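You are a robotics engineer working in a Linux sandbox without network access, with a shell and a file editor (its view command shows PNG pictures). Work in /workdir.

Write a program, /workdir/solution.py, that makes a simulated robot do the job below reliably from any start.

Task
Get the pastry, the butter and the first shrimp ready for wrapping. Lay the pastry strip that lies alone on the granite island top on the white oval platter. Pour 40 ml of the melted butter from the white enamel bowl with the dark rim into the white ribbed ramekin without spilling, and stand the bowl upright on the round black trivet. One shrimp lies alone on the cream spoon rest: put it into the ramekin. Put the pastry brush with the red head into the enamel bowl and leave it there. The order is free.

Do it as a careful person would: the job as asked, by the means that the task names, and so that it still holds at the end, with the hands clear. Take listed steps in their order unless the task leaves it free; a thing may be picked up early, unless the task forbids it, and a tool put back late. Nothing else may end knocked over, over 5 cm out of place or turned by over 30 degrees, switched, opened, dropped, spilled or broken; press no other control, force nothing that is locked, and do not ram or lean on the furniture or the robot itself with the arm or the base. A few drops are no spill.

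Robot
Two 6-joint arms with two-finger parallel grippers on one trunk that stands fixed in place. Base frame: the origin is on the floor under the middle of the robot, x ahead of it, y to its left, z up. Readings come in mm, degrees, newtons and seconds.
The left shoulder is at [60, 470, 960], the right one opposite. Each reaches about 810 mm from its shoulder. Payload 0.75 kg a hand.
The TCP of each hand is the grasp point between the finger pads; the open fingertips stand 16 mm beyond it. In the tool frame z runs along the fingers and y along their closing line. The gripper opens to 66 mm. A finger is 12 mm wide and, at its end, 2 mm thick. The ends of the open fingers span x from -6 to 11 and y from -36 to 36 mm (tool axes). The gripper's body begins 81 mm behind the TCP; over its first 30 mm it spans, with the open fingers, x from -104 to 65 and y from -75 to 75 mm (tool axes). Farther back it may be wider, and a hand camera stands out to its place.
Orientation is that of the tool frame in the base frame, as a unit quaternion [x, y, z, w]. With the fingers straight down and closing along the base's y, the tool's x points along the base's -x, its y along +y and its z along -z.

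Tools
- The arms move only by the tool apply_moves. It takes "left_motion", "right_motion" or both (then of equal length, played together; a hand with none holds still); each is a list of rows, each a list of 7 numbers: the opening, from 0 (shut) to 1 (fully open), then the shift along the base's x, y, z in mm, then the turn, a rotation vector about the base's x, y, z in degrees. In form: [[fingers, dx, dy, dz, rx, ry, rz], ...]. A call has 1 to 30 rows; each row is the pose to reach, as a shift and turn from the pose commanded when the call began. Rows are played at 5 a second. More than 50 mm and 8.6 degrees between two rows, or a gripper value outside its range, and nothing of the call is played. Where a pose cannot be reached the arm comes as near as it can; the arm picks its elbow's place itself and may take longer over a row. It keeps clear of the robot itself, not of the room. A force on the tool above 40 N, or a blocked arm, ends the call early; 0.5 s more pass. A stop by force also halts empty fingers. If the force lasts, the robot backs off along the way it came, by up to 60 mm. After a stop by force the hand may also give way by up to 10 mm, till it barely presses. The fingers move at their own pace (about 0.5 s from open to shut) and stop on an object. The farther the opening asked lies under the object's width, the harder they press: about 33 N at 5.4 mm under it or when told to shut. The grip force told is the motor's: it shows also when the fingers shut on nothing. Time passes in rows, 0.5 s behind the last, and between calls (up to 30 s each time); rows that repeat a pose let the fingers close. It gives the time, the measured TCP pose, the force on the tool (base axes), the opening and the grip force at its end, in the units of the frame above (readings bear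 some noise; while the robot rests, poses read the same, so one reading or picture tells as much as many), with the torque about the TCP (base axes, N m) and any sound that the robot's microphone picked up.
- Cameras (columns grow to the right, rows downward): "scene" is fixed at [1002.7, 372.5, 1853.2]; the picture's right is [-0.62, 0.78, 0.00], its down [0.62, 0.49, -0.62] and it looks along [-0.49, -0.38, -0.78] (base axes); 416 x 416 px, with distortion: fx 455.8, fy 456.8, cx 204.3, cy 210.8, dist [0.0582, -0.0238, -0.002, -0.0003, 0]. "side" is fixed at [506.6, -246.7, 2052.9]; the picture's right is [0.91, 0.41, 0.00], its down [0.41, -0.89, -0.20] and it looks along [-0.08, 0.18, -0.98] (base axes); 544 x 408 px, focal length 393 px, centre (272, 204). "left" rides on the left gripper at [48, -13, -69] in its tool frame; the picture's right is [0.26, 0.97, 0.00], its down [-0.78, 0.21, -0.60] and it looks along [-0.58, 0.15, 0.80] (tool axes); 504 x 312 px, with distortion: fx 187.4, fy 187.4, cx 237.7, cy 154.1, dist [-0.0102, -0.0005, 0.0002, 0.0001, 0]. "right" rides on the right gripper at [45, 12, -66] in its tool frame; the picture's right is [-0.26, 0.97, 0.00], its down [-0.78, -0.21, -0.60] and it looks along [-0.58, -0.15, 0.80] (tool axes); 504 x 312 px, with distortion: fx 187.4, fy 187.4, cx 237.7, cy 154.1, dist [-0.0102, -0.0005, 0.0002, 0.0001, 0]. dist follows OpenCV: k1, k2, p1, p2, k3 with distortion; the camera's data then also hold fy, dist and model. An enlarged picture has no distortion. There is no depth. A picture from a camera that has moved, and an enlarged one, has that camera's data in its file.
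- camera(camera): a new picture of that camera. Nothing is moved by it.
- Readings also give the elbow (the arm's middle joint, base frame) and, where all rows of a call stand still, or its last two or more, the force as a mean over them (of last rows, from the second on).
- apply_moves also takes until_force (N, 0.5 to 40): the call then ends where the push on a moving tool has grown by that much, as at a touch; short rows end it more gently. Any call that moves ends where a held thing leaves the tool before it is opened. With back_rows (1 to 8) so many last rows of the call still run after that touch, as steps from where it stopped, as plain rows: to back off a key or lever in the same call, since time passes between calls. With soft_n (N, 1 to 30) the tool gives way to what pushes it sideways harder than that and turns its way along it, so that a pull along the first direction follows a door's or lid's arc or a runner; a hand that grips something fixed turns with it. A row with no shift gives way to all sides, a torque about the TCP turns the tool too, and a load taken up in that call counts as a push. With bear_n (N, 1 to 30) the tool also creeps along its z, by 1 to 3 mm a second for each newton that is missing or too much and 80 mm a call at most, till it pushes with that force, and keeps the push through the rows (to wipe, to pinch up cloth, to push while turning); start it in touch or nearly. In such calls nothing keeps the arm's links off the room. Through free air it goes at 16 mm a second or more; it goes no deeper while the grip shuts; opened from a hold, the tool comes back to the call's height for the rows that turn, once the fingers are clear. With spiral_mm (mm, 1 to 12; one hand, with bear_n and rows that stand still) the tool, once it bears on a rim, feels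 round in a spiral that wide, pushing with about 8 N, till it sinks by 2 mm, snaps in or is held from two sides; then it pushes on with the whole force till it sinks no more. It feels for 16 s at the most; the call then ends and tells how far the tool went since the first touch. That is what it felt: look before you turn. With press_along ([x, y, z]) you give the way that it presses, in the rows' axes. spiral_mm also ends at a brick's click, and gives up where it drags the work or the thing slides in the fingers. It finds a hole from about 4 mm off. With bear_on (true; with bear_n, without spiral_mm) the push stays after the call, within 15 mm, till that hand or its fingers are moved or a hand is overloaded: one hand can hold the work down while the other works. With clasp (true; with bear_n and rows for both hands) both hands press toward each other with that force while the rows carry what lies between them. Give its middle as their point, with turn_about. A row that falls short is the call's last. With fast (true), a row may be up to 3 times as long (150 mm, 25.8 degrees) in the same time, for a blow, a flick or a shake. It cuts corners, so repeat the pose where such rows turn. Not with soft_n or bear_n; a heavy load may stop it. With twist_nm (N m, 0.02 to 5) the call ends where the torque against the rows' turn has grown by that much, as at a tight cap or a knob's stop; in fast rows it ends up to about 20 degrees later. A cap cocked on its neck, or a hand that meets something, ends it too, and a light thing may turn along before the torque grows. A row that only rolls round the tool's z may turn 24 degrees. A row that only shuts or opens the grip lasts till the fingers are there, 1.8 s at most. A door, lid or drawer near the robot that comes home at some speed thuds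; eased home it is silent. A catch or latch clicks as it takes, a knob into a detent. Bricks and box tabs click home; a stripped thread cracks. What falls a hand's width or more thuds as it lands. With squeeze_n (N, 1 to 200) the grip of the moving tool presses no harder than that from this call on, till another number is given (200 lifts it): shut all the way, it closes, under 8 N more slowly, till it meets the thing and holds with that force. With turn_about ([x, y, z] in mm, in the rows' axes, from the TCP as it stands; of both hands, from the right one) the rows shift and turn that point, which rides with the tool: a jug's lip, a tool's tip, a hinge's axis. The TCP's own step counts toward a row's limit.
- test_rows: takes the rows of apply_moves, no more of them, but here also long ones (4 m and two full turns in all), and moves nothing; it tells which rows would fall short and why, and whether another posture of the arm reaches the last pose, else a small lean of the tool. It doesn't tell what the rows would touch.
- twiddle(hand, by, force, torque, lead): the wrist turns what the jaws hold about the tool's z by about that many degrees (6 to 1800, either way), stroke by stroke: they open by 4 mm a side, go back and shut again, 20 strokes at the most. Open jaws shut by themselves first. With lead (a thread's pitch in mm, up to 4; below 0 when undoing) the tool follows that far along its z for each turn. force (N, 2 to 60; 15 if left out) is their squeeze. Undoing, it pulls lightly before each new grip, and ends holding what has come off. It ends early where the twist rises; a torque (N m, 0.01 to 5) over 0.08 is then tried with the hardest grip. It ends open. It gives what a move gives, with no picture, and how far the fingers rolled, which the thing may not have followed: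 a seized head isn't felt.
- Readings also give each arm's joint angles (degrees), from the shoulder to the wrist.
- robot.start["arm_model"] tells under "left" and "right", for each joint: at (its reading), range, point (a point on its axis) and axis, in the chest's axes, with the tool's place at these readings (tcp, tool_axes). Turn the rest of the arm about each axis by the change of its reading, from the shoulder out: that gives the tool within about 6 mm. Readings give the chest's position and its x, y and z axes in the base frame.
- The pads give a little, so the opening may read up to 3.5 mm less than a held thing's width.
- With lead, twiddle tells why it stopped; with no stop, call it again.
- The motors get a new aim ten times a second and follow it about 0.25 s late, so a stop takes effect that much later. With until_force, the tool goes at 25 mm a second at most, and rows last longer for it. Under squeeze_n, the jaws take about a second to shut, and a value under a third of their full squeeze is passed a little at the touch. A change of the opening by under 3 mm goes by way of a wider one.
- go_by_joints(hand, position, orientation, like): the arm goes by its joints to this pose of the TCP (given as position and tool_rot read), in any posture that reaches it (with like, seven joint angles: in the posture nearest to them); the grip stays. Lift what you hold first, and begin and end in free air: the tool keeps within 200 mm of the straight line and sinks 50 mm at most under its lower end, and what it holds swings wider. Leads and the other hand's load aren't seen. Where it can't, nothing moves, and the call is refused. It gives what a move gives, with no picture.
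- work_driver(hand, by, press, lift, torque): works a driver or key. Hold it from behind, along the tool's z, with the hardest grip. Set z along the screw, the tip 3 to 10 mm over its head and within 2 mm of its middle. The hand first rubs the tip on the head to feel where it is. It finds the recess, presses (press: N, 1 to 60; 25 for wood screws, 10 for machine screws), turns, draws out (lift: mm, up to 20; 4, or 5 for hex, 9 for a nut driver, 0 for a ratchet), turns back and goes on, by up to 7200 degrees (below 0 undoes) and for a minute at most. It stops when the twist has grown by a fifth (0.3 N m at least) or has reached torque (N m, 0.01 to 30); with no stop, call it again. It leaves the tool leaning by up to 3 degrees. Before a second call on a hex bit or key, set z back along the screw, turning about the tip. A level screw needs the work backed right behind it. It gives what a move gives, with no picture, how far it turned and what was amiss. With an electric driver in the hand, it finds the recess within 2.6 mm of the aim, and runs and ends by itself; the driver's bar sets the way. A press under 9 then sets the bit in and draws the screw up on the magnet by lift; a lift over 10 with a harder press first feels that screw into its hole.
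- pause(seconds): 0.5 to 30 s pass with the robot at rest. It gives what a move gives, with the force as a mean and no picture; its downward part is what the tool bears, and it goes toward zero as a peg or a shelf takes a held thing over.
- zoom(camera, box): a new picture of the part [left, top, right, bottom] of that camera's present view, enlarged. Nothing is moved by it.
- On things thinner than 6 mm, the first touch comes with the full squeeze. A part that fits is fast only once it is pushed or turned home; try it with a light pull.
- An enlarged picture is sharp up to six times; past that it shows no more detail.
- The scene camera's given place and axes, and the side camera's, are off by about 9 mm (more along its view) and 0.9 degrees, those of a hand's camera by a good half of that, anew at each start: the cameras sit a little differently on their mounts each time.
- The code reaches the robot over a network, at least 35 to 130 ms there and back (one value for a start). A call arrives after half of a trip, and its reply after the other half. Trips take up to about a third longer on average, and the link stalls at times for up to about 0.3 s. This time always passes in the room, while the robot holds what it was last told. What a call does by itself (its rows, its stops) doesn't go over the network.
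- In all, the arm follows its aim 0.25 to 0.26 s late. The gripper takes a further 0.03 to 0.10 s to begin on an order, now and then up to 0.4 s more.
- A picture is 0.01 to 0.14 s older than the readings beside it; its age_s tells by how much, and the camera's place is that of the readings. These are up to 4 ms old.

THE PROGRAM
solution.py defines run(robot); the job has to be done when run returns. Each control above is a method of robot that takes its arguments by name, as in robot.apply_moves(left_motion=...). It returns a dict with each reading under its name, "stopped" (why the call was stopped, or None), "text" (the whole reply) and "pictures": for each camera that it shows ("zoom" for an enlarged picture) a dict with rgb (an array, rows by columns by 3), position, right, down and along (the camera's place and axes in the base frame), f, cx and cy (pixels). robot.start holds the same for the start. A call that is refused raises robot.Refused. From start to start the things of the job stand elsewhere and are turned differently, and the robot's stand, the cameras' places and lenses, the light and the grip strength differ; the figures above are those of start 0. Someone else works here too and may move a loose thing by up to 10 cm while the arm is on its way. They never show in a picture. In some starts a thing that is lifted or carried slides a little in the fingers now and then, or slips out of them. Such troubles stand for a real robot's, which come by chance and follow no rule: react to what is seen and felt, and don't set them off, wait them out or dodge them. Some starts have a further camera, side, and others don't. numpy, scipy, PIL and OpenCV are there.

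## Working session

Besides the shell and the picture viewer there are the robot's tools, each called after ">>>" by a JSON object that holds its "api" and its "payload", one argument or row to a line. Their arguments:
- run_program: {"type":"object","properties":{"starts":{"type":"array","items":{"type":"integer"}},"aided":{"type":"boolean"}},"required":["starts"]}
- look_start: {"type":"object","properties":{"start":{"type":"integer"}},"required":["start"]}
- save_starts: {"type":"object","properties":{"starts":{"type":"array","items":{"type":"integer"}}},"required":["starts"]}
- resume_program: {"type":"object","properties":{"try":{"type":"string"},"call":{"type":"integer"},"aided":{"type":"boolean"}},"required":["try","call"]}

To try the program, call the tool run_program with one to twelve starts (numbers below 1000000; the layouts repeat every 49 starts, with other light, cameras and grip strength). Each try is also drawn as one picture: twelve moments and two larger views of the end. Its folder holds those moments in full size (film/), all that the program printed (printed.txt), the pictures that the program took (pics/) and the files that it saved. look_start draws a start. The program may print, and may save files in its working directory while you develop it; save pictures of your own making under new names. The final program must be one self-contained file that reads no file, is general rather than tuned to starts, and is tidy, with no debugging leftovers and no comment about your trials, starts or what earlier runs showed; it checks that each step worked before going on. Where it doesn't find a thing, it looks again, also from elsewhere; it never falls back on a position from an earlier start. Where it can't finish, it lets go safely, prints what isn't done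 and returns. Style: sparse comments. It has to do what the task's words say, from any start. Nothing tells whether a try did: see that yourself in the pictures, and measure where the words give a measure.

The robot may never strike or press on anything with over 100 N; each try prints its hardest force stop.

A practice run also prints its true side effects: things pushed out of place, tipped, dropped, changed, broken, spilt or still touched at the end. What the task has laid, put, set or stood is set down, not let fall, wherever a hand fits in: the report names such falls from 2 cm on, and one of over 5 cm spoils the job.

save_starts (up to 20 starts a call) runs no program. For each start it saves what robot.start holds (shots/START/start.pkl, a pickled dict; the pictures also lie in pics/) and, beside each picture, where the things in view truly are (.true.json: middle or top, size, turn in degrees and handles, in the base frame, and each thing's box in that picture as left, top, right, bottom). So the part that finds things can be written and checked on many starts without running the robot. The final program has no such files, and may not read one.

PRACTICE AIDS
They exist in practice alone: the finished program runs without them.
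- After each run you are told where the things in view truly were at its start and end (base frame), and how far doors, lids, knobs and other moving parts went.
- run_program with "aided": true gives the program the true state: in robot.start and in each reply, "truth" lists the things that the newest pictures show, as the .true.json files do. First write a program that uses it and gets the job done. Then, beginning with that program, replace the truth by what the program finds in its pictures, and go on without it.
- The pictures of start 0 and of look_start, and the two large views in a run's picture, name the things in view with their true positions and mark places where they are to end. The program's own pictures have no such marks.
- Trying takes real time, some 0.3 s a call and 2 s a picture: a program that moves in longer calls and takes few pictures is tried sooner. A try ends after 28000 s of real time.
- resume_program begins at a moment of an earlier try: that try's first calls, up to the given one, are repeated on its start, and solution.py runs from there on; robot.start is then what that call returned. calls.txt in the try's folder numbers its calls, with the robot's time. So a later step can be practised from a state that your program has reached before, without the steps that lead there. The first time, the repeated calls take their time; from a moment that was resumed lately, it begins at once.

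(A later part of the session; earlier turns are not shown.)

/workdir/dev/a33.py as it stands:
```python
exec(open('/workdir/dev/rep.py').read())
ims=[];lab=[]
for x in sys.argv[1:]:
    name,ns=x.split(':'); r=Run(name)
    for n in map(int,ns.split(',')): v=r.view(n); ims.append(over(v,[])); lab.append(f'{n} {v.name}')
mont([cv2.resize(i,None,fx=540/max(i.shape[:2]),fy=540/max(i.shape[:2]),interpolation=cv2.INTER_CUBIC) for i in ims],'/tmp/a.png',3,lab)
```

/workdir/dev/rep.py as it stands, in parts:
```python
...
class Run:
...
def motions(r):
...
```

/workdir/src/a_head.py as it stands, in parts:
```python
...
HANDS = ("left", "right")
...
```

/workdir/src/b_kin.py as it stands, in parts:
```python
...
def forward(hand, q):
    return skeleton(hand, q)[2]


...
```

```bash
cd /workdir; cat > dev/b7.py <<'EOF'
exec(open('/workdir/dev/rep.py').read())
np.set_printoptions(precision=0)
for x in sys.argv[1:]:
    name,*rng=x.split(':'); a,b=map(int,rng or (0,9999)); r=Run(name); last=None; print(name)
    for n,(c,kw,rp) in enumerate(r.calls,1):
        if isinstance(rp,str) or not a<=n<=b: continue
        for t in rp.get('truth',[]):
            if t['name']=='ramekin':
                s=(*t['centre'],t.get('yaw'),t.get('tilt'))
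                if s!=last: print('  ',n,s,c[:5],[rp.get(h+'_gripper_width') for h in HANDS],(rp.get('stopped') or '')[:60])
                last=s
EOF
python3 dev/b7.py 036_start69 036_start167 036_start147
```

```text
036_start69
   1 (600.0, 0.0, 937.0, -90.0, 0) go_by [66.0, 66.0] 
   182 (603.0, 7.0, 938.0, -79.0, 1) apply [65.6, 4.4] 
   183 (602.0, 8.0, 942.0, -80.0, 2) apply [65.6, 4.4] 
   184 (573.0, 0.0, 946.0, -80.0, 3) apply [65.6, 4.1] 
   185 (571.0, 0.0, 938.0, -79.0, 2) apply [65.6, 4.1] 
   188 (571.0, 0.0, 938.0, -79.0, 1) apply [65.6, 4.1] 
   189 (571.0, 0.0, 938.0, -79.0, 2) apply [65.6, 4.1] 
   190 (571.0, 1.0, 938.0, -79.0, 1) apply [65.6, 4.1] 
   194 (572.0, 1.0, 937.0, -79.0, 0) apply [65.6, 30.3] 
   391 (575.0, 0.0, 937.0, -76.0, 0) apply [5.8, 65.6] 
   392 (577.0, 1.0, 940.0, -76.0, 4) apply [5.8, 65.6] 
   393 (555.0, 1.0, 947.0, -76.0, 4) apply [5.4, 65.6] 
   394 (554.0, 2.0, 940.0, -76.0, 4) apply [5.4, 65.6] 
   395 (554.0, 2.0, 939.0, -75.0, 3) apply [5.4, 65.6] 
   396 (554.0, 2.0, 938.0, -75.0, 2) apply [5.4, 65.6] 
   397 (555.0, 1.0, 938.0, -76.0, 1) apply [5.8, 65.6] 
   400 (555.0, 2.0, 937.0, -76.0, 1) apply [5.8, 65.6] 
   401 (554.0, 2.0, 937.0, -75.0, 0) apply [29.6, 65.6] 
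   486 (559.0, 0.0, 937.0, -68.0, 0) apply [5.8, 65.6] 
   487 (559.0, 2.0, 941.0, -69.0, 2) apply [5.8, 65.6] 
   488 (540.0, -10.0, 948.0, -69.0, 2) apply [5.8, 65.6] 
   489 (539.0, -10.0, 942.0, -69.0, 2) apply [5.8, 65.6] 
   490 (539.0, -11.0, 938.0, -69.0, 2) apply [5.8, 65.6] 
   492 (539.0, -11.0, 937.0, -69.0, 1) apply [5.8, 65.6] 
   494 (540.0, -11.0, 937.0, -69.0, 0) apply [5.8, 65.6] 
   610 (545.0, -15.0, 937.0, -60.0, 1) apply [4.8, 65.6] 
   611 (545.0, -14.0, 943.0, -60.0, 1) apply [4.8, 65.6] 
   612 (502.0, 27.0, 947.0, -60.0, 1) apply [4.8, 65.6] 
   613 (502.0, 28.0, 938.0, -60.0, 1) apply [4.8, 65.6] 
   619 (502.0, 27.0, 937.0, -60.0, 0) apply [4.8, 65.6] 
   731 (505.0, 30.0, 937.0, -59.0, 0) apply [4.8, 65.6] 
   732 (506.0, 31.0, 940.0, -58.0, 2) apply [4.8, 65.6] 
   733 (556.0, 17.0, 938.0, -58.0, 2) apply [4.8, 65.6] 
   734 (589.0, 2.0, 937.0, -57.0, 0) apply [0.0, 65.6] stopped in row 12 (left hand): the held thing left the tool;
036_start167
   1 (600.0, 0.0, 937.0, -90.0, 0) go_by [65.9, 65.9] 
   176 (604.0, 3.0, 937.0, -83.0, 0) apply [65.9, 4.8] 
   177 (604.0, 2.0, 937.0, -84.0, 0) apply [65.9, 4.8] 
   178 (572.0, -7.0, 944.0, -83.0, 2) apply [65.9, 4.8] 
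   179 (571.0, -5.0, 938.0, -83.0, 1) apply [65.9, 4.8] 
   181 (571.0, -4.0, 937.0, -82.0, 1) apply [65.9, 4.8] 
   183 (571.0, -4.0, 937.0, -83.0, 1) apply [65.9, 4.8] 
   185 (571.0, -4.0, 937.0, -82.0, 0) apply [65.9, 4.8] 
   186 (571.0, -4.0, 937.0, -83.0, 0) apply [65.9, 4.8] 
   187 (571.0, -4.0, 937.0, -82.0, 0) apply [65.9, 29.8] 
   450 (578.0, -9.0, 937.0, -73.0, 0) apply [3.8, 65.9] 
   451 (580.0, -7.0, 942.0, -71.0, 5) apply [3.8, 65.9] 
   452 (578.0, -6.0, 946.0, -72.0, 5) apply [3.8, 65.9] stopped in row 2 (left hand): the force on the tool passed i
   453 (578.0, -5.0, 946.0, -72.0, 6) go_by [3.8, 65.9] 
   454 (576.0, -6.0, 942.0, -72.0, 6) go_by [3.8, 65.9] 
   455 (574.0, 49.0, 937.0, -75.0, 0) apply [0.0, 65.9] stopped in row 12 (left hand): the held thing left the tool;
   518 (576.0, 40.0, 937.0, -86.0, 0) apply [3.8, 65.9] 
   519 (575.0, 40.0, 942.0, -86.0, 3) apply [3.8, 65.9] 
   520 (547.0, 68.0, 945.0, -85.0, 3) apply [3.8, 65.9] 
   521 (521.0, 96.0, 948.0, -86.0, 3) apply [3.8, 65.9] 
   522 (520.0, 96.0, 939.0, -86.0, 3) apply [3.8, 65.9] 
   523 (521.0, 96.0, 939.0, -86.0, 2) apply [3.8, 65.9] 
   524 (520.0, 96.0, 937.0, -86.0, 0) apply [3.8, 65.9] 
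   526 (521.0, 96.0, 937.0, -86.0, 0) apply [3.8, 65.9] 
   528 (521.0, 95.0, 937.0, -86.0, 0) apply [3.8, 65.9] 
   643 (526.0, 91.0, 939.0, -77.0, 2) apply [5.4, 65.9] 
   644 (528.0, 92.0, 942.0, -78.0, 3) apply [5.4, 65.9] 
   645 (528.0, 92.0, 943.0, -78.0, 3) apply [5.4, 65.9] 
   646 (553.0, 61.0, 941.0, -78.0, 2) apply [5.4, 65.9] 
   647 (580.0, 28.0, 946.0, -77.0, 3) apply [5.4, 65.9] 
   648 (603.0, -1.0, 941.0, -77.0, 2) apply [5.4, 65.9] 
   649 (604.0, -3.0, 938.0, -77.0, 2) apply [5.4, 65.9] 
   653 (604.0, -4.0, 938.0, -77.0, 2) apply [5.4, 65.9] 
   655 (605.0, -4.0, 938.0, -77.0, 2) apply [5.4, 65.9] 
   656 (605.0, -5.0, 939.0, -77.0, 2) apply [5.1, 65.9] 
   659 (606.0, -5.0, 939.0, -77.0, 3) apply [5.4, 65.9] 
   660 (605.0, -4.0, 938.0, -77.0, 2) apply [5.4, 65.9] 
   663 (604.0, -3.0, 937.0, -77.0, 0) apply [30.4, 65.9] 
036_start147
   1 (600.0, 0.0, 937.0, -90.0, 0) go_by [66.1, 66.1] 
   187 (607.0, 10.0, 938.0, -75.0, 2) apply [65.5, 5.3] 
   188 (606.0, 9.0, 938.0, -75.0, 1) apply [65.5, 5.0] 
   189 (587.0, -12.0, 948.0, -75.0, 3) apply [65.5, 5.0] 
   190 (587.0, -12.0, 939.0, -74.0, 3) apply [65.5, 5.0] 
   191 (587.0, -12.0, 938.0, -74.0, 2) apply [65.5, 5.0] 
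   192 (587.0, -11.0, 938.0, -75.0, 2) apply [65.5, 5.0] 
   193 (587.0, -11.0, 938.0, -75.0, 1) apply [65.5, 5.0] 
   194 (587.0, -11.0, 938.0, -74.0, 1) apply [65.5, 5.0] 
   196 (587.0, -11.0, 937.0, -75.0, 1) apply [65.5, 5.0] 
   197 (587.0, -11.0, 937.0, -75.0, 0) apply [65.5, 5.0] 
   198 (586.0, -12.0, 937.0, -75.0, 0) apply [65.5, 5.0] 
   404 (585.0, -14.0, 937.0, -75.0, 0) apply [5.9, 65.8] 
   405 (585.0, -13.0, 943.0, -75.0, 0) apply [5.9, 65.8] 
   406 (552.0, -14.0, 945.0, -75.0, 1) apply [5.9, 65.8] 
   407 (550.0, -14.0, 938.0, -75.0, 0) apply [5.9, 65.8] 
   408 (550.0, -15.0, 938.0, -75.0, 0) apply [5.9, 65.8] 
   409 (550.0, -15.0, 937.0, -75.0, 0) apply [5.9, 65.8] 
   411 (551.0, -15.0, 937.0, -75.0, 0) apply [5.9, 65.8] 
   412 (551.0, -15.0, 937.0, -74.0, 0) apply [5.9, 65.8] 
   413 (551.0, -15.0, 937.0, -75.0, 0) apply [5.9, 65.8] 
   414 (551.0, -15.0, 937.0, -75.0, 1) apply [5.9, 65.8] 
   417 (551.0, -15.0, 937.0, -75.0, 0) apply [30.0, 65.8] 
   487 (549.0, -14.0, 937.0, -75.0, 0) apply [23.8, 65.8] 
   528 (549.0, -15.0, 937.0, -74.0, 0) apply [5.9, 65.8] 
   529 (549.0, -15.0, 943.0, -74.0, 0) apply [5.9, 65.8] 
   530 (599.0, 2.0, 940.0, -74.0, 0) apply [5.9, 65.8] 
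   531 (600.0, 1.0, 937.0, -74.0, 0) apply [5.9, 65.8] 
   536 (601.0, 0.0, 937.0, -74.0, 1) apply [5.9, 65.8] 
   539 (601.0, 1.0, 937.0, -74.0, 1) apply [5.9, 65.8] 
   540 (601.0, 0.0, 937.0, -74.0, 0) apply [30.0, 65.8] 
```

```bash
cd /workdir; sed -n '/^def butter_volume/,/^def /p' src/e_sight.py; python3 dev/a33.py 036_start69:291,294,297,300 ; grep -E "measure\(|regard|FAILED|STOPPED|> (take|move_ram|pour)|inspect\(ramekin|lower\(|set_fingers\(.* 0 " runs/036_start167/dev.txt | awk '{n=substr($0,2,3)+0} n>=228 && n<=480' | sed -e 's/ e\[.*//' -e 's/None (<[^>]*>, /None (/' -e 's/Plan(//' | cut -c1-170
```

```text
def butter_volume(view, ramekin):
    """Millilitres in the ramekin, from the height at which its far wall turns yellow."""
    z = np.arange(38, 5, -0.1)
    wall = (RAMEKIN_BORE - 1) * heading(bearing(ramekin[:3, 3] - view.eye) + np.arange(-60, 61, 2.0))
    yellow = np.median(view.tints(carry(ramekin, wall + z[:, None, None] * UP))[0] @ YELLOW, axis=1)
    wet = yellow - np.median(yellow[:50]) > 0.16
    return max(ML_PER_MM * (z[wet.argmax()] - DRY_LEVEL), 0) if wet.any() else 0.0


def contents(view, vessel, wall, rim, radius, height):
[230 322.3]      lower(right 974.40) -> 972.98 <[ 611.8 -219.1  973. ] x-21 z139/5> w43.8 q[  29.   28.   77.  -24.   39. -124.]
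[231 323.7]      set_fingers(right 0 200) -> None <[ 612.6 -217.4  974.5] x-22 z138/5> w3.5 q[  29.   28.   76.  -24.   39. -123.]
[237 331.9]    inspect(ramekin) -> <[570.4  -7.4 914. ] x0 z0/0> (0.97, 1.00) TRUE [571.0, -4.0, 937.0] -82.0 0 
[240 331.9]    regard(right) -> None ((0.77, 0.82)) now <[ 621.9 -153.7  967.9] x-105 z4/174> held <[-51.4 -49.6  57.8] x84 z138/-24> TRUE [620.0, -150.0, 1008.0] 174.0 4
[246 340.9]    regard(right) -> None ((0.69, 0.81)) now <[660.1 -85.5 985.2] x-97 z24/139> held <[-51.4 -49.7  58. ] x81 z138/-22> TRUE [649.0, -72.0, 1022.0] -177.0 25 
[250 343.4]    regard(right) -> None ((0.64, 0.81)) now <[664.3 -86.9 990.7] x-98 z30/139> held <[-51.5 -49.5  58.3] x77 z138/-22> TRUE [651.0, -71.0, 1026.0] 179.0 30 
[251 343.4]    measure(left) -> None 0.0 ml tilt <[664.3 -86.9 990.7] x-98 z30/139> TRUE [651.0, -71.0, 1026.0] 179.0 30 
[254 347.4]    measure(left) -> None 0.0 ml tilt <[664.5 -86.1 994.9] x-104 z34/140> TRUE [649.0, -69.0, 1029.0] 175.0 34 
[257 350.4]    measure(left) -> None 0.0 ml tilt <[665.8 -86.7 995. ] x-105 z36/140> TRUE [650.0, -69.0, 1028.0] 175.0 36 
[260 353.6]    measure(left) -> None 0.0 ml tilt <[ 667.2  -88.  1001.1] x-106 z38/140> TRUE [650.0, -70.0, 1033.0] 176.0 38 
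[263 356.4]    measure(left) -> None 0.0 ml tilt <[ 665.5  -86.1 1002.4] x-106 z39/140> TRUE [648.0, -68.0, 1034.0] 177.0 40 
[266 359.3]    measure(left) -> None 0.0 ml tilt <[665.8 -87.4 998. ] x-107 z42/140> TRUE [648.0, -67.0, 1028.0] 178.0 42 
[269 362.4]    measure(left) -> None 0.0 ml tilt <[665.7 -87.8 998.5] x-107 z43/140> TRUE [647.0, -67.0, 1028.0] 178.0 44 
[272 365.1]    measure(left) -> None 0.0 ml tilt <[ 665.5  -88.  1004.4] x-108 z45/140> TRUE [646.0, -68.0, 1033.0] 179.0 46 
[275 368.1]    measure(left) -> None 0.0 ml tilt <[ 665.   -88.5 1006.7] x-109 z48/140> TRUE [645.0, -67.0, 1034.0] -179.0 48 
[278 370.9]    measure(left) -> None 5.7 ml tilt <[ 665.6  -88.6 1007.2] x-109 z49/140> TRUE [645.0, -66.0, 1034.0] -179.0 50 
[281 373.7]    measure(left) -> None 14.8 ml tilt <[ 666.1  -87.3 1005.6] x-110 z51/140> TRUE [645.0, -65.0, 1032.0] -178.0 51 
[284 376.3]    measure(left) -> None 24.8 ml tilt <[ 665.7  -87.6 1007.6] x-111 z52/140> TRUE [644.0, -65.0, 1033.0] -177.0 53 
[287 378.9]    measure(left) -> None 31.1 ml tilt <[ 665.4  -87.4 1006.7] x-111 z52/140> TRUE [644.0, -65.0, 1032.0] -177.0 53 
[290 381.5]    measure(left) -> None 34.4 ml tilt <[ 665.5  -86.9 1008.6] x-111 z53/140> TRUE [643.0, -64.0, 1034.0] -177.0 53 
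[293 384.1]    measure(left) -> None 37.7 ml tilt <[ 665.3  -87.  1007. ] x-111 z53/140> TRUE [643.0, -64.0, 1032.0] -176.0 54 
[296 387.7]    measure(left) -> None 40.6 ml tilt <[ 666.7  -88.7 1007.3] x-108 z45/140> TRUE [648.0, -68.0, 1036.0] 179.0 45 
[305 396.1]    regard(right) -> None ((0.70, 0.82)) now <[661.4 -84.6 986.4] x-107 z25/140> held <[-51.  -50.   58.5] x81 z138/-22> TRUE [650.0, -71.0, 1023.0] 173.0 26 
[329 422.1]      lower(right 986.46) -> 992.21 <[ 407.9 -168.   992.2] x-31 z137/-3> w3.5 q[ 55.   7. 105. -44.  52. -80.]
[342 439.2]    inspect(ramekin) -> <[570.4  -7.6 914. ] x0 z0/0> (0.77, 1.00) TRUE [571.0, -4.0, 937.0] -82.0 0 
[362 451.3]    > take(shrimp -17.4 left <[683.2  58.5 944.4] x-85 z128/-31> | <[687.   29.9 934. ] x14 z17/-180>))
[386 484.0]      lower(left 944.44) -> 947.96 <[684.3  57.1 948. ] x-85 z127/-31> w30.1 q[ -34.   60.   28.    5.   40. -145.]
[387 486.8]      set_fingers(left 0 5) -> None <[683.4  56.8 944.7] x-85 z127/-31> w0.0 q[ -34.   60.   29.    5.   40. -144.]
[387 486.8]      FAILED in take the fingers missed the shrimp
[409 519.1]    inspect(ramekin) -> <[570.5  -7.5 914. ] x0 z0/0> (0.75, 1.00) TRUE [571.0, -4.0, 937.0] -82.0 0 
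[427 528.5]    > move_ramekin([501.2  32.5 914. ])
[427 528.5]      > take(ramekin -4.8 left <[586.6  31.3 964.1] x160 z140/-20> | <[570.5  -7.5 914. ] x0 z0/0>))
[449 562.0]        lower(left 964.11) -> 971.77 <[585.6  31.1 971.8] x160 z140/-21> w30.1 q[-44.  49.  39.  19.  56. -29.]
[450 563.3]        set_fingers(left 0 200) -> None <[587.   29.9 973. ] x160 z139/-21> w3.8 q[-44.  49.  39.  20.  56. -30.]
[452 566.2]      STOPPED stopped in row 2 (left hand): the force on the tool passed its limit at 40 N (the readings are from after the stop); the commanded pose is now th
[455 570.8]      STOPPED stopped in row 12 (left hand): the held thing left the tool; the commanded pose is now the measured one {'left': ([-19.0, 18.7, -10.8], [45.0, 41
[457 572.4]      FAILED in move_ramekin the ramekin has slipped
[478 600.4]    inspect(ramekin) -> <[574.   46.1 914. ] x0 z0/0> (0.84, 1.00) TRUE [574.0, 49.0, 937.0] -75.0 0 
```

View /tmp/a.png

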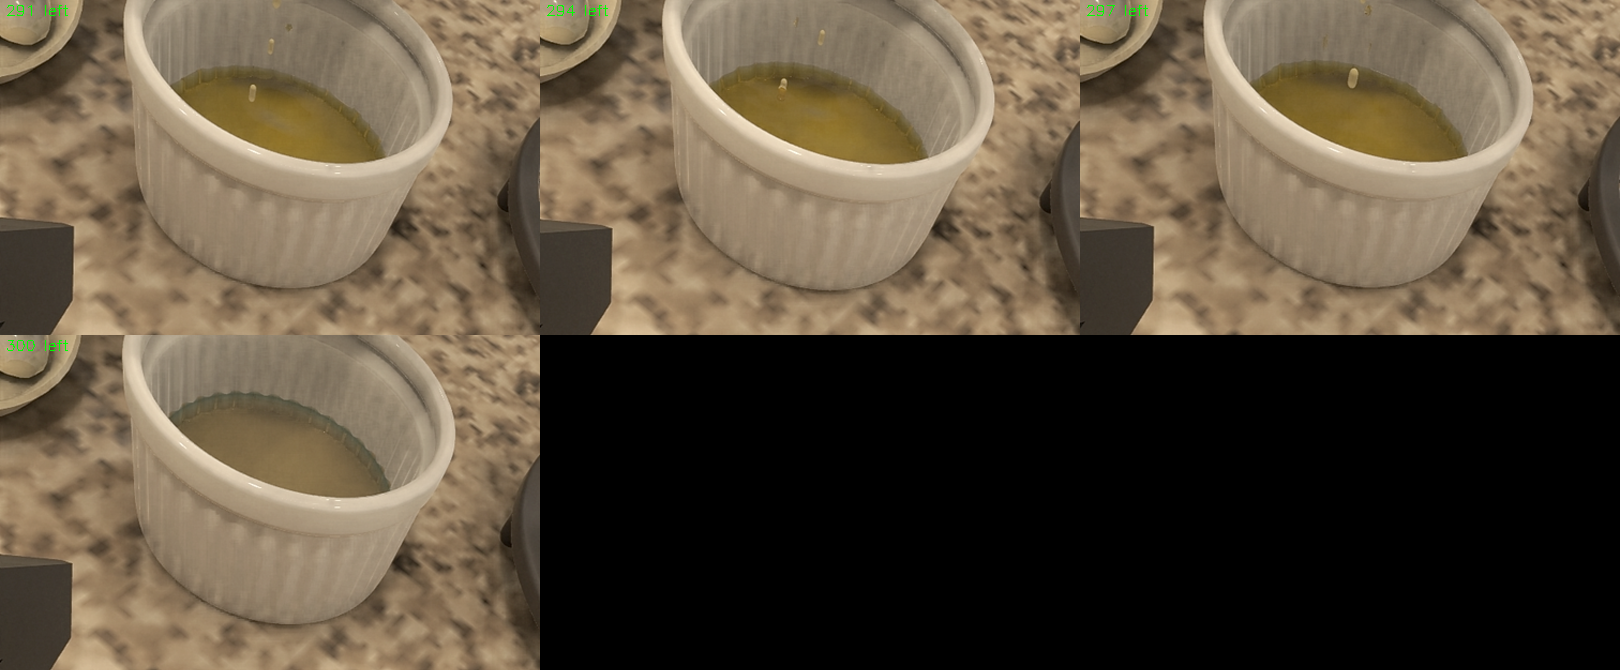

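```bash
cd /workdir; sed -n '/def sample/,/^    def hide/p' src/d_view.py | head -50; cat > dev/b8.py <<'EOF'
exec(open('/workdir/dev/rep.py').read())
np.set_printoptions(precision=0)
for x in sys.argv[1:]:
    name,a,b=x.split(':'); r=Run(name)
    for m in motions(r):
        if int(a)<=m['n']<=int(b):
            T=forward(m['hand'],m['aims']); print(name,m['n'],m['hand'],'from',forward(m['hand'],m['q0'])[:3,3],m['q0'][1:3],'to',forward(m['hand'],m['q'])[:3,3],m['q'][1:3],'z',T[:,2,3]-900,(m['rp']['stopped'] or '')[:18])
EOF
python3 dev/b8.py 036_start167:440:455 036_start69:732:734 036_start147:530:531 | cut -c1-260; python3 dev/a33.py 036_start167:293,296 036_start49:$(grep measure runs/036_start49/dev.txt | tail -1 | cut -c2-4) 036_start147:$(grep measure runs/036_start147/dev.txt | tail -1 | cut -c2-4) 036_start980:$(grep measure runs/036_start980/dev.txt | tail -1 | cut -c2-4) 036_start1015:$(grep measure runs/036_start1015/dev.txt | tail -1 | cut -c2-4)
```

```text
    def sample(self, points, image=None):
        """The picture's values at a grid of points, and which of them it shows."""
        u = self.project(points).astype(np.float32)
        inside = ((u > 1) & (u < self.size - 2)).all(-1)
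        inside &= cv2.remap(self.hidden, u[..., 0], u[..., 1], cv2.INTER_NEAREST) == 0
        return cv2.remap(self.rgb if image is None else image, u[..., 0], u[..., 1], cv2.INTER_LINEAR), inside

    def pixel_size(self, points):
        return ((points - self.eye) @ self.T[:3, 2]) / self.f[0]

    def coarseness(self, points):
        """The length on a level surface that one pixel covers."""
        d = self.eye - points
        return self.pixel_size(points) * np.linalg.norm(d, axis=-1) / np.maximum(d[..., 2], 1)

    def mask_hull(self, points):
        points = points[self.pixel_size(points) * self.f[0] > 6]
        if len(points):
            hull = cv2.convexHull(self.project(points).astype(np.int32))
            cv2.fillConvexPoly(self.hidden, hull, 1)
            cv2.polylines(self.hidden, [hull], True, 1, int(np.clip(3 / self.pixel_size(points).mean(), 1, 40)))

    def cover(self, name, T):
        """Marks the pixels that a thing covers."""
        for skin in SHAPES[name].skins:
            self.mask_hull(carry(T, skin))

    def apart_from(self, places):
        view = copy.copy(self)
        view.hidden = self.hidden.copy()
        for name, T in places.items():
            view.cover(name, T)
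        return view

    def hide(self, hand, T, width):
036_start167 443 left from [586.  34. 988.] [47. 40.] to [586.  33. 986.] [47. 40.] z [95. 95.] 
036_start167 444 left from [586.  33. 986.] [47. 40.] to [586.  33. 980.] [48. 40.] z [90. 90.] 
036_start167 445 left from [586.  33. 980.] [48. 40.] to [586.  34. 977.] [48. 40.] z [85. 85.] 
036_start167 446 left from [586.  34. 977.] [48. 40.] to [586.  34. 969.] [48. 41.] z [80. 80.] 
036_start167 447 left from [586.  34. 969.] [48. 41.] to [585.  34. 967.] [48. 41.] z [78. 78.] 
036_start167 448 left from [585.  34. 967.] [48. 41.] to [585.  34. 963.] [49. 41.] z [76. 76.] 
036_start167 449 left from [585.  34. 963.] [49. 41.] to [586.  34. 971.] [49. 39.] z [93.] 
036_start167 450 left from [586.  34. 971.] [49. 39.] to [586.  32. 972.] [49. 39.] z [93. 93. 93.] 
036_start167 451 left from [586.  32. 972.] [49. 39.] to [587.  32. 981.] [49. 38.] z [111. 115. 119. 123. 123. 123.] 
036_start167 452 left from [587.  32. 981.] [49. 38.] to [585.  33. 985.] [48. 38.] z [131. 141. 151. 161. 171. 181. 191. 191. 166. 156. 145. 135. 124. 114. 103.  92. 124. 123. 123. 123. 123. 123.] stopped in row 2 (
036_start167 455 left from [584.  34. 982.] [48. 39.] to [ 562.   48. 1051.] [41. 38.] z [131. 131. 141. 151. 161. 171. 181. 191. 191. 166. 156. 145. 135. 124. 114. 103.  92. 124. 123. 123. 123. 123. 123.] stopped in row 12 
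036_start69 732 left from [524.  65. 963.] [27. 82.] to [525.  67. 968.] [27. 82.] z [ 95.  99. 103. 107. 107. 107.] 
036_start69 733 left from [525.  67. 968.] [27. 82.] to [575.  53. 964.] [37. 66.] z [75. 75. 76. 76. 77. 77. 78. 78. 78. 79. 79. 79.] 
036_start69 734 left from [575.  53. 964.] [37. 66.] to [ 612.   43. 1013.] [43. 45.] z [ 84.  85.  85.  86.  86.  87. 123. 134. 145. 157. 156. 114. 104.  93.  82.  82.  82.] stopped in row 12 
036_start147 530 left from [571.  16. 972.] [40. 60.] to [621.  32. 968.] [48. 44.] z [ 83.  83.  84.  85.  86.  86. 124. 134. 145. 155. 166. 166. 167. 123. 113. 103.  93.  82.  82.  82.] 
036_start147 531 left from [621.  32. 968.] [48. 44.] to [623.  32. 965.] [49. 44.] z [76. 76.] 
```

View /tmp/a.png

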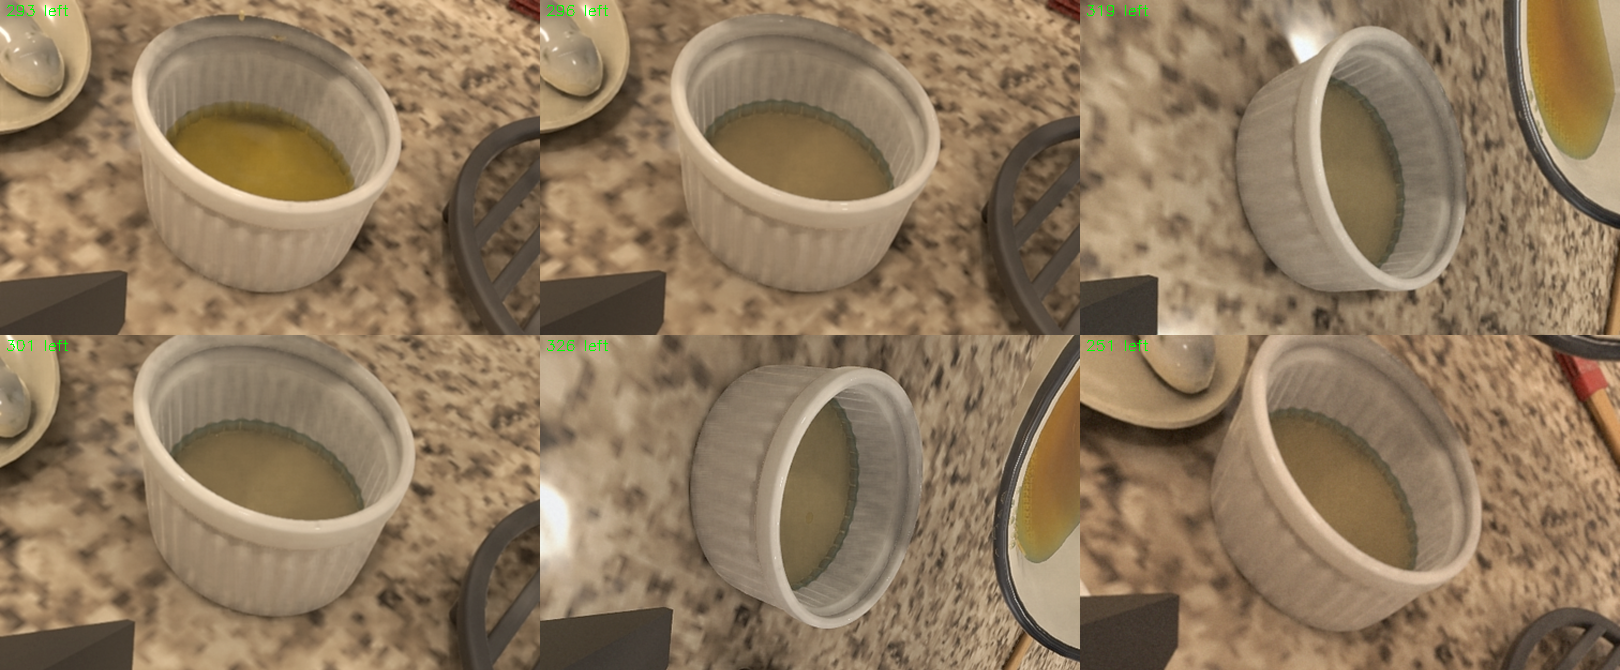

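```bash
cd /workdir; wc -l src/*; cat src/a_head.py src/f_rig.py
```

```text
   89 src/a_head.py
   52 src/b_kin.py
  132 src/c_room.py
  234 src/d_view.py
  272 src/e_sight.py
  345 src/f_rig.py
  314 src/g_plan.py
  190 src/h_scene.py
  309 src/i_job.py
 1937 total
"""Lays the pastry on the platter, pours the butter, puts shrimp and brush in their places.

Units are mm and degrees, in the base frame. Poses are 4 x 4 matrices.
"""
import collections
import contextlib
import copy
import itertools

import cv2
import numpy as np
from scipy.optimize import least_squares
from scipy.spatial import cKDTree
from scipy.spatial.transform import Rotation

HANDS = ("left", "right")
TOP = 914.0  # height of the island top
MIDDLE = np.array([500.0, -70.0, TOP])  # of the part of it that the arms reach
UP = np.array([0.0, 0.0, 1.0])


class Failed(Exception):
    """A step that cannot be completed."""


def unit(v):
    return v / np.linalg.norm(v, axis=-1, keepdims=True)


def heading(angle):
    a = np.radians(angle)
    return np.stack([np.cos(a), np.sin(a), 0 * a], -1)


def bearing(v):
    return np.degrees(np.arctan2(v[..., 1], v[..., 0]))


def wrap(angle):
    return (angle + 180) % 360 - 180


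def spin(axis, angle):
    """Rotation matrices about a base axis, for any array of angles."""
    a = np.radians(np.asarray(angle, float))
    i, j = (axis + 1) % 3, (axis + 2) % 3
    R = np.zeros(a.shape + (3, 3))
    R[..., axis, axis] = 1
    R[..., i, i] = R[..., j, j] = np.cos(a)
    R[..., j, i], R[..., i, j] = np.sin(a), -np.sin(a)
    return R


def turn(vector):
    return Rotation.from_rotvec(vector, degrees=True).as_matrix()


def turn_between(R0, R1):
    return Rotation.from_matrix(R1 @ np.swapaxes(R0, -1, -2)).as_rotvec(degrees=True)


def pose(p, R=np.eye(3)):
    p = np.asarray(p, float)
    T = np.zeros(np.broadcast_shapes(p.shape[:-1], R.shape[:-2]) + (4, 4))
    T[..., :3, :3], T[..., :3, 3], T[..., 3, 3] = R, p, 1
    return T


def nudge(x):
    return pose(x[:3], turn(x[3:]))


def shifted(T, v):
    return pose(v) @ T


def carry(T, points):
    return points @ np.swapaxes(T[..., :3, :3], -1, -2) + T[..., None, :3, 3]


def blend(T0, T1, steps):
    s = np.asarray(steps, float)[:, None]
    return pose(T0[:3, 3] + s * (T1[:3, 3] - T0[:3, 3]),
                turn(s * turn_between(T0[:3, :3], T1[:3, :3])) @ T0[:3, :3])


def attitude(azimuth, lean, roll=0.0):
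    """Fingers leaning from straight down toward the azimuth, then rolled about themselves."""
    return spin(2, azimuth) @ spin(1, 180 - np.asarray(lean, float)) @ spin(2, roll)


# ---------------------------------------------------------------- motion

FULL_OPENING = 66.0
PARK = np.array([-20.0, -15, 90, 0, 100, 0])
STATIONS = np.array([[2, 1, 77, 0, 102, 0], [-1, 4, 85, 24, 83, -2], [20, 17, 60, 0, 87, 110], [21, 25, 56, 0, 54, 150],
                     [16, 17, 66, -26, 81, 60], [24, -5, 90, 0, 90, -70], [36, 20, 54, 0, 96, -20]], float)
CARRY_HEIGHT = TOP + 61  # of a carried thing's lowest point
SLACK = np.array([0.09, 0.13, 0.13, 0.25, 0.2, 0.3])  # a joint does not turn back for less
STRETCHED = 50.0  # with the elbow straighter than this, the joints' friction can read as a blow
TOUCH = 0.4  # the shoulder trails its aim by more only when the hand rests on something

# least and most: the opening with the thing held; stages: openings to close to in turn, till the fingers press
Grip = collections.namedtuple("Grip", "opening squeeze least most stages", defaults=[(0,)])
GRIPS = {"strip": Grip(60, 200, -1, 14, (3, 1.3, 0)), "bowl": Grip(44, 200, 1.5, 10), "ramekin": Grip(30, 200, 1.2, 10),
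         "shrimp": Grip(30, 5, 3, 26), "brush": Grip(44, 200, 8, 26)}


class Rig:
    """The robot with its two arms and its cameras."""

    def __init__(self, robot):
        self.robot, self.reply = robot, robot.start
        self.places = {}  # the poses of the things that stand on the top
        self.lost = {}  # where things have left the hand
        self.first = {name: View(picture, name) for name, picture in robot.start["pictures"].items()}
        self.fixed = [name for name in self.first if name not in HANDS]
        self.calibration = Calibration(self.fixed)
        self.arms = {hand: Arm(self, hand) for hand in HANDS}

    @property
    def safe(self):
        """The height above which empty hands travel."""
        return max([TOP + 125] + [carry(T, SHAPES[name].skin)[:, 2].max() + 30 for name, T in self.places.items()])

    def call(self, control, **arguments):
        try:
            return getattr(self.robot, control)(**arguments)
        except self.robot.Refused as refusal:
            raise Failed(str(refusal)) from None

    def order(self, control, goals, **arguments):
        """A call that takes time and brings arms to new aims; gives why it was stopped, if it was."""
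        self.reply = self.call(control, **arguments)
        for arm, q in goals.items():
            arm.aim, arm.commanded = q, forward(arm.hand, q)
        for arm in self.arms.values() if self.reply["stopped"] else ():
            arm.aim, arm.commanded = arm.q, arm.told
        return self.reply["stopped"]

    def act(self, control, goals, **arguments):
        """Gives False if the call was cut short for a load that is still held, or by a stretched arm's friction."""
        stop = self.order(control, goals, **arguments) or ""
        friction = "force on the tool" in stop and any(hand in stop and self.arms[hand].q[2] < STRETCHED for hand in HANDS)
        if stop:
            self.resume()
        for arm in self.arms.values():
            if arm.load and arm.width < GRIPS[arm.load].least:
                name, arm.load = arm.load, None
                self.lost[name] = arm.tool
                raise Failed(f"the {name} has slipped")
        if stop and not friction and "held thing" not in stop:
            raise Failed(stop)
        return not stop

    def resume(self):
        """Gives the arms known aims again, at the places where they stand."""
        for _ in range(5):
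            if not any(arm.resume() for arm in self.arms.values()):
                break

    def wait(self, seconds):
        self.act("pause", {}, seconds=seconds)

    def play(self, aims, **options):
        """Plays one row for each set of commanded joint angles; gives whether all were played."""
        count = max(len(q) for q in aims.values())
        for first in range(0, count, 30):
            index = np.arange(first, min(first + 30, count))
            rows = {arm: q[np.minimum(index, len(q) - 1)] for arm, q in aims.items()}
            if not self.act("apply_moves", {arm: q[-1] for arm, q in rows.items()},
                            **{arm.hand + "_motion": arm.motion(q) for arm, q in rows.items()}, **options):
                return False
        return True

    def sweep(self, stations):
        """Pictures of the hands' cameras from poses that both arms take as mirror images."""
        shots = []
        for q in stations:
            goals = {arm: q * MIRROR[hand] for hand, arm in self.arms.items()}
            self.play({arm: np.r_[arm.between(arm.aim, goal), [goal]] for arm, goal in goals.items()})
            shots += [self.snap(hand) for hand in HANDS]
        return shots

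    def placed(self, view):
        """Gives a view its true pose and marks what the arms hide in it."""
        view.q = self.arms[view.name].q if view.name in HANDS else None
        view.T, view.hidden = self.calibration.camera_pose(view), np.zeros_like(view.hidden)
        for arm in self.arms.values():
            view.hide(arm.hand, arm.tool, arm.width)
        return view

    def loads(self):
        return {arm.load: arm.tool @ arm.held for arm in self.arms.values() if arm.load in SHAPES}

    def snap(self, name, box=None):
        if box is None:
            return self.placed(View(self.call("camera", camera=name)["pictures"][name], name))
        return self.placed(View(self.call("zoom", camera=name, box=[int(v) for v in box])["pictures"]["zoom"], name))

    def look(self, name, point, radius):
        """An enlarged picture of the surroundings of a point, if that camera sees some of them."""
        view = copy.copy(self.first[name])
        if name in HANDS:
            view.told = self.arms[name].told @ self.arms[name].mount
        u, size = self.placed(view).project(point), view.pixel_size(point)
        around = point + np.array([ring(share * radius, 0, 12) for share in (0.3, 0.7)])
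        if size * view.f[0] < 60 or view.sample(around)[1].mean() < 0.2:
            return None
        half = max(radius / size, 20)
        return self.snap(name, [*np.maximum(u - half, 0), *np.minimum(u + half, view.size)])

    def views(self, point, radius):
        return [view for view in (self.look(name, point, radius) for name in self.first) if view]

    def tiles(self, name):
        """Enlarged pictures of a fixed camera that together cover the arms' part of the top."""
        view = self.first[name]
        u = view.project(Grid((250, -660), (781, 521), 20).at(TOP).reshape(-1, 3))
        u = u[((u > 0) & (u < view.size)).all(1)]
        zoom = np.clip(view.pixel_size(MIDDLE) / 1.3, 1, 6)
        counts = np.ceil(np.ptp(u, axis=0) / view.size * zoom).astype(int)
        size = np.ptp(u, axis=0) / counts
        corners = [u.min(0) + size * cell for cell in np.ndindex(*counts)]
        return [self.snap(name, [*np.maximum(low - 2, 0), *np.minimum(low + size + 2, view.size)])
                for low in corners if ((u >= low) & (u <= low + size)).all(1).sum() >= 15]


class Arm:
    """One arm. Its soft joints trail their aim, by an amount that depends on the way they turn."""

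    def __init__(self, rig, hand):
        self.rig, self.hand = rig, hand
        self.opening, self.squeeze = 1.0, 200
        self.load, self.held = None, None  # the name of what it holds, and its pose in the tool frame
        self.aim, self.commanded = self.q, self.told
        self.mount = np.linalg.inv(self.told) @ rig.first[hand].told
        self.way, self.bias = np.zeros(6, int), np.zeros((2, 6))

    @property
    def other(self):
        return self.rig.arms[HANDS[self.hand == "left"]]

    @property
    def q(self):
        return np.delete(self.rig.reply[self.hand + "_joint angles"], 2) * MIRROR[self.hand]

    @property
    def told(self):
        reply = self.rig.reply
        return pose(reply[self.hand + "_position"], Rotation.from_quat(reply[self.hand + "_tool_rot"]).as_matrix())

    @property
    def tool(self):
        return self.rig.calibration.correction(self.hand, self.q) @ self.told

    @property
    def width(self):
        return self.rig.reply[self.hand + "_gripper_width"]

    def joints(self, T):
        return inverse(self.hand, T) - self.rig.calibration.zero[self.hand]

    def poses(self, q):
        return forward(self.hand, q + self.rig.calibration.zero[self.hand])

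    def lag(self, q):
        """Aim less reading, for joints that turn down (first row) and up (second row)."""
        reach = np.hypot(*(skeleton(self.hand, q)[1] - SHOULDER[self.hand])[:2])
        return self.bias + [[-0.15, 0.3 - 0.0061 * reach, -0.9, -0.3, -0.45, -0.3], [0.15, -0.55, 0.1, 0.3, 0.1, 0.3]]

    def motion(self, aims):
        T, T0 = forward(self.hand, aims), self.commanded
        return np.c_[np.full(len(T), self.opening), T[:, :3, 3] - T0[:3, 3],
                     turn_between(T0[:3, :3], T[:, :3, :3])].tolist()

    def jump(self, q):
        """Goes by the joints; gives why it was stopped, if it was."""
        T = forward(self.hand, q)
        return self.rig.order("go_by_joints", {self: q}, hand=self.hand, position=T[:3, 3].tolist(),
                              orientation=Rotation.from_matrix(T[:3, :3]).as_quat().tolist(),
                              like=np.insert(q * MIRROR[self.hand], 2, 0).tolist())

    def resume(self):
        self.way = np.zeros(6, int)
        with contextlib.suppress(Failed):
            return self.jump(self.q + self.lag(self.q)[0])

    def between(self, q0, q1, step=45.0):
        """Rows along the straight line in joint space, none longer than step."""
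        for count in itertools.count(1):
            q = np.linspace(q0, q1, count + 1)
            T = forward(self.hand, q)
            if (np.linalg.norm(np.diff(T[:, :3, 3], axis=0), axis=1).max() < step and
                    np.linalg.norm(turn_between(T[:-1, :3, :3], T[1:, :3, :3]), axis=1).max() < min(8.2, step / 3)):
                return q[1:]

    def in_turn(self, path):
        """Where a stretched arm's shoulder and elbow would turn against each other, the lifting one goes first."""
        line = np.r_[[self.q], path]
        opposed = (np.diff(line[:, 1]) * np.diff(line[:, 2]) < 0) & (np.minimum(line[:-1, 2], line[1:, 2]) < STRETCHED)
        if not opposed.any():
            return path
        first, last = np.flatnonzero(opposed)[[0, -1]] + [0, 1]
        corners = line[[first, last]]
        R = forward(self.hand, corners)[:, :3, :3]
        corners[:, 1:3] = line[first:last + 1, 1:3].min(0)
        corners = inverse(self.hand, pose(skeleton(self.hand, corners)[1] + WRIST * R[..., 2], R))
        stops = [line[first], *np.clip(corners, JOINT_LOW, JOINT_HIGH), line[last]]
        legs = [self.between(a, b, 12 if self.load else 30) for a, b in zip(stops, stops[1:])]
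        return np.concatenate([path[:first], *legs, path[last:]])

    def aims(self, path, hold):
        """The aims that make the readings follow a path of joint angles."""
        at, aims = self.q, [self.aim]
        for q in self.in_turn(np.array(path)):
            moves = abs(q - at) > np.where((q > at) == self.way, 0.06, SLACK)
            way = np.where(moves, q > at, self.way).astype(int)
            if q[2] < STRETCHED and moves[1:3].any():
                way[1:3], moves[1:3] = way[1 + (abs(q - at) * moves)[1:3].argmax()], True
                q[1:3] = (np.maximum if way[1] else np.minimum)(q, at)[1:3]
            lag = self.lag(q)[way, range(6)]
            if (way != self.way)[:3].any() and abs(q - at).max() < 4:
                aims.extend(self.between(aims[-1], np.where(moves, at + lag, aims[-1])))
            aims.extend(self.between(aims[-1], np.where(moves, q + lag, aims[-1])))
            at, self.way = np.where(moves, q, at), way
        return np.array(aims[1:] + aims[-1:] * hold)

    def send(self, aims):
        aims, way = np.array(aims), self.way
        for _ in range(20):
            if self.rig.play({self: aims}, squeeze_n=self.squeeze):
                return
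            reached = abs(aims - self.aim).max(1).argmin()
            aims, self.way = np.r_[self.between(self.aim, aims[reached], 12), aims[reached:]], way
        raise Failed("the move is cut short again and again")

    def follow(self, path, hold=2):
        """Plays a path of joint angles and learns from the lag at its end."""
        aims = self.aims(path, hold)
        moved = abs(aims - self.aim).max(0) > 0
        self.send(aims)
        error = self.aim - self.q - self.lag(self.q)[self.way, range(6)]
        if abs(error).max() > 4.5:
            self.rig.resume()
            raise Failed("the arm has not followed its aim")
        self.bias[self.way, range(6)] += 0.7 * np.clip(error, -1.5, 1.5) * moved

    def settle(self, T, tolerance=1.3):
        for _ in range(3):
            if gap(self.tool, T) > tolerance:
                self.follow([self.joints(T)], hold=1)

    def trace(self, poses, rows=10):
        """Follows a list of tool poses, taking readings every few rows."""
        self.make_way(poses)
        path = self.joints(poses)
        for part in np.array_split(path, -(-len(path) // rows)):
            self.follow(part)

    def glide(self, T, step=8.0):
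        """A straight move of the tool."""
        angle = np.linalg.norm(turn_between(self.tool[:3, :3], T[:3, :3]))
        count = int(max(np.linalg.norm(T[:3, 3] - self.tool[:3, 3]), 3 * angle) / step) + 1
        self.trace(blend(self.tool, T, np.arange(1, count + 1) / count))

    def move(self, q, step=35.0):
        self.follow(self.between(self.q, q, step))

    def lift(self, height, step=12.0):
        self.make_way(self.poses(raised(self.hand, self.q, np.array([height]))))
        self.move(raised(self.hand, self.q, height), step)

    def lower(self, z):
        """Lets the shoulder down till the TCP is at height z or the hand meets something; gives the height reached."""
        self.follow([raised(self.hand, self.q, -4.0)], hold=1)
        while self.tool[2, 3] > z + 0.8 and self.aim[1] - self.q[1] < TOUCH:
            step = np.clip((self.tool[2, 3] - z) / 3, 2, 5)
            self.send([raised(self.hand, self.aim, -step)] * 2)
        at_ease = self.aim.copy()
        at_ease[1] = self.q[1] + self.lag(self.q)[:, 1].mean()
        self.send(self.between(self.aim, at_ease))
        return self.tool[2, 3]

    def burden(self):
        """Points of the load, in the tool frame."""
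        return carry(self.held, SHAPES[self.load].skin) if self.load in SHAPES else np.zeros((1, 3))

    def lowest(self, q):
        """The height of the lowest part of the hand or its load."""
        balls = np.r_[BODY[self.hand], [(0, y, 16, 10) for y in (-33, 33)], np.pad(self.burden(), ((0, 0), (0, 1)))]
        height = (carry(self.poses(q), balls[:, :3])[..., 2] - balls[:, 3]).min(-1)
        return height - STRIP_SAG * (self.load == "strip")

    def route(self, goal):
        """A path to above the joint angles goal; a load is kept as low as the things on the way allow."""
        line = np.r_[[self.q], self.between(self.q, goal, 12 if self.load else 35)]
        for floor in np.arange(CARRY_HEIGHT, self.rig.safe + 12, 10) if self.load else [self.rig.safe]:
            path = raised(self.hand, line, np.maximum(floor - self.lowest(line), 0))
            T = self.poses(path)
            if (spare(self.hand, T, self.width, self.rig.places).min() > 17 and
                    clearance(carry(T, self.burden()), self.rig.places).min() > 24):
                break
        return np.r_[self.between(self.q, path[0], 8 if self.load else 20), path[1:]]

    def travel(self, goal):
        """Goes to above the joint angles goal."""
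        self.make_way(self.poses(np.r_[self.route(goal), [goal]]))
        self.follow(self.route(goal))

    def make_way(self, poses):
        """Withdraws whichever hand is free if these poses come near the other arm."""
        if self.other.gap_to(poses).min() < 25:
            (self if self.other.load else self.other).park()

    def park(self):
        self.follow(self.route(PARK * MIRROR[self.hand]))

    def hull(self, T):
        return np.concatenate([arm_balls(self.hand, T)[0][:, ::2], T[:, None, :3, 3], carry(T, self.burden()[::5])], 1)

    def gap_to(self, T, own=None):
        """The distance of the other arm, at each of the tool poses T, from this one (or from its poses own)."""
        mine = self.hull(self.tool[None] if own is None else own)
        return cKDTree(mine.reshape(-1, 3)).query(self.other.hull(T))[0].min(1) - 75

    def set_fingers(self, width, squeeze=200):
        self.opening, self.squeeze = width / FULL_OPENING, squeeze
        self.send([self.aim] * 3)


def gap(T0, T1):
    """How far two poses lie apart; a degree counts as 1.5 mm."""
    return np.hypot(np.linalg.norm(T0[:3, 3] - T1[:3, 3]), 1.5 * np.linalg.norm(turn_between(T0[:3, :3], T1[:3, :3])))
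```

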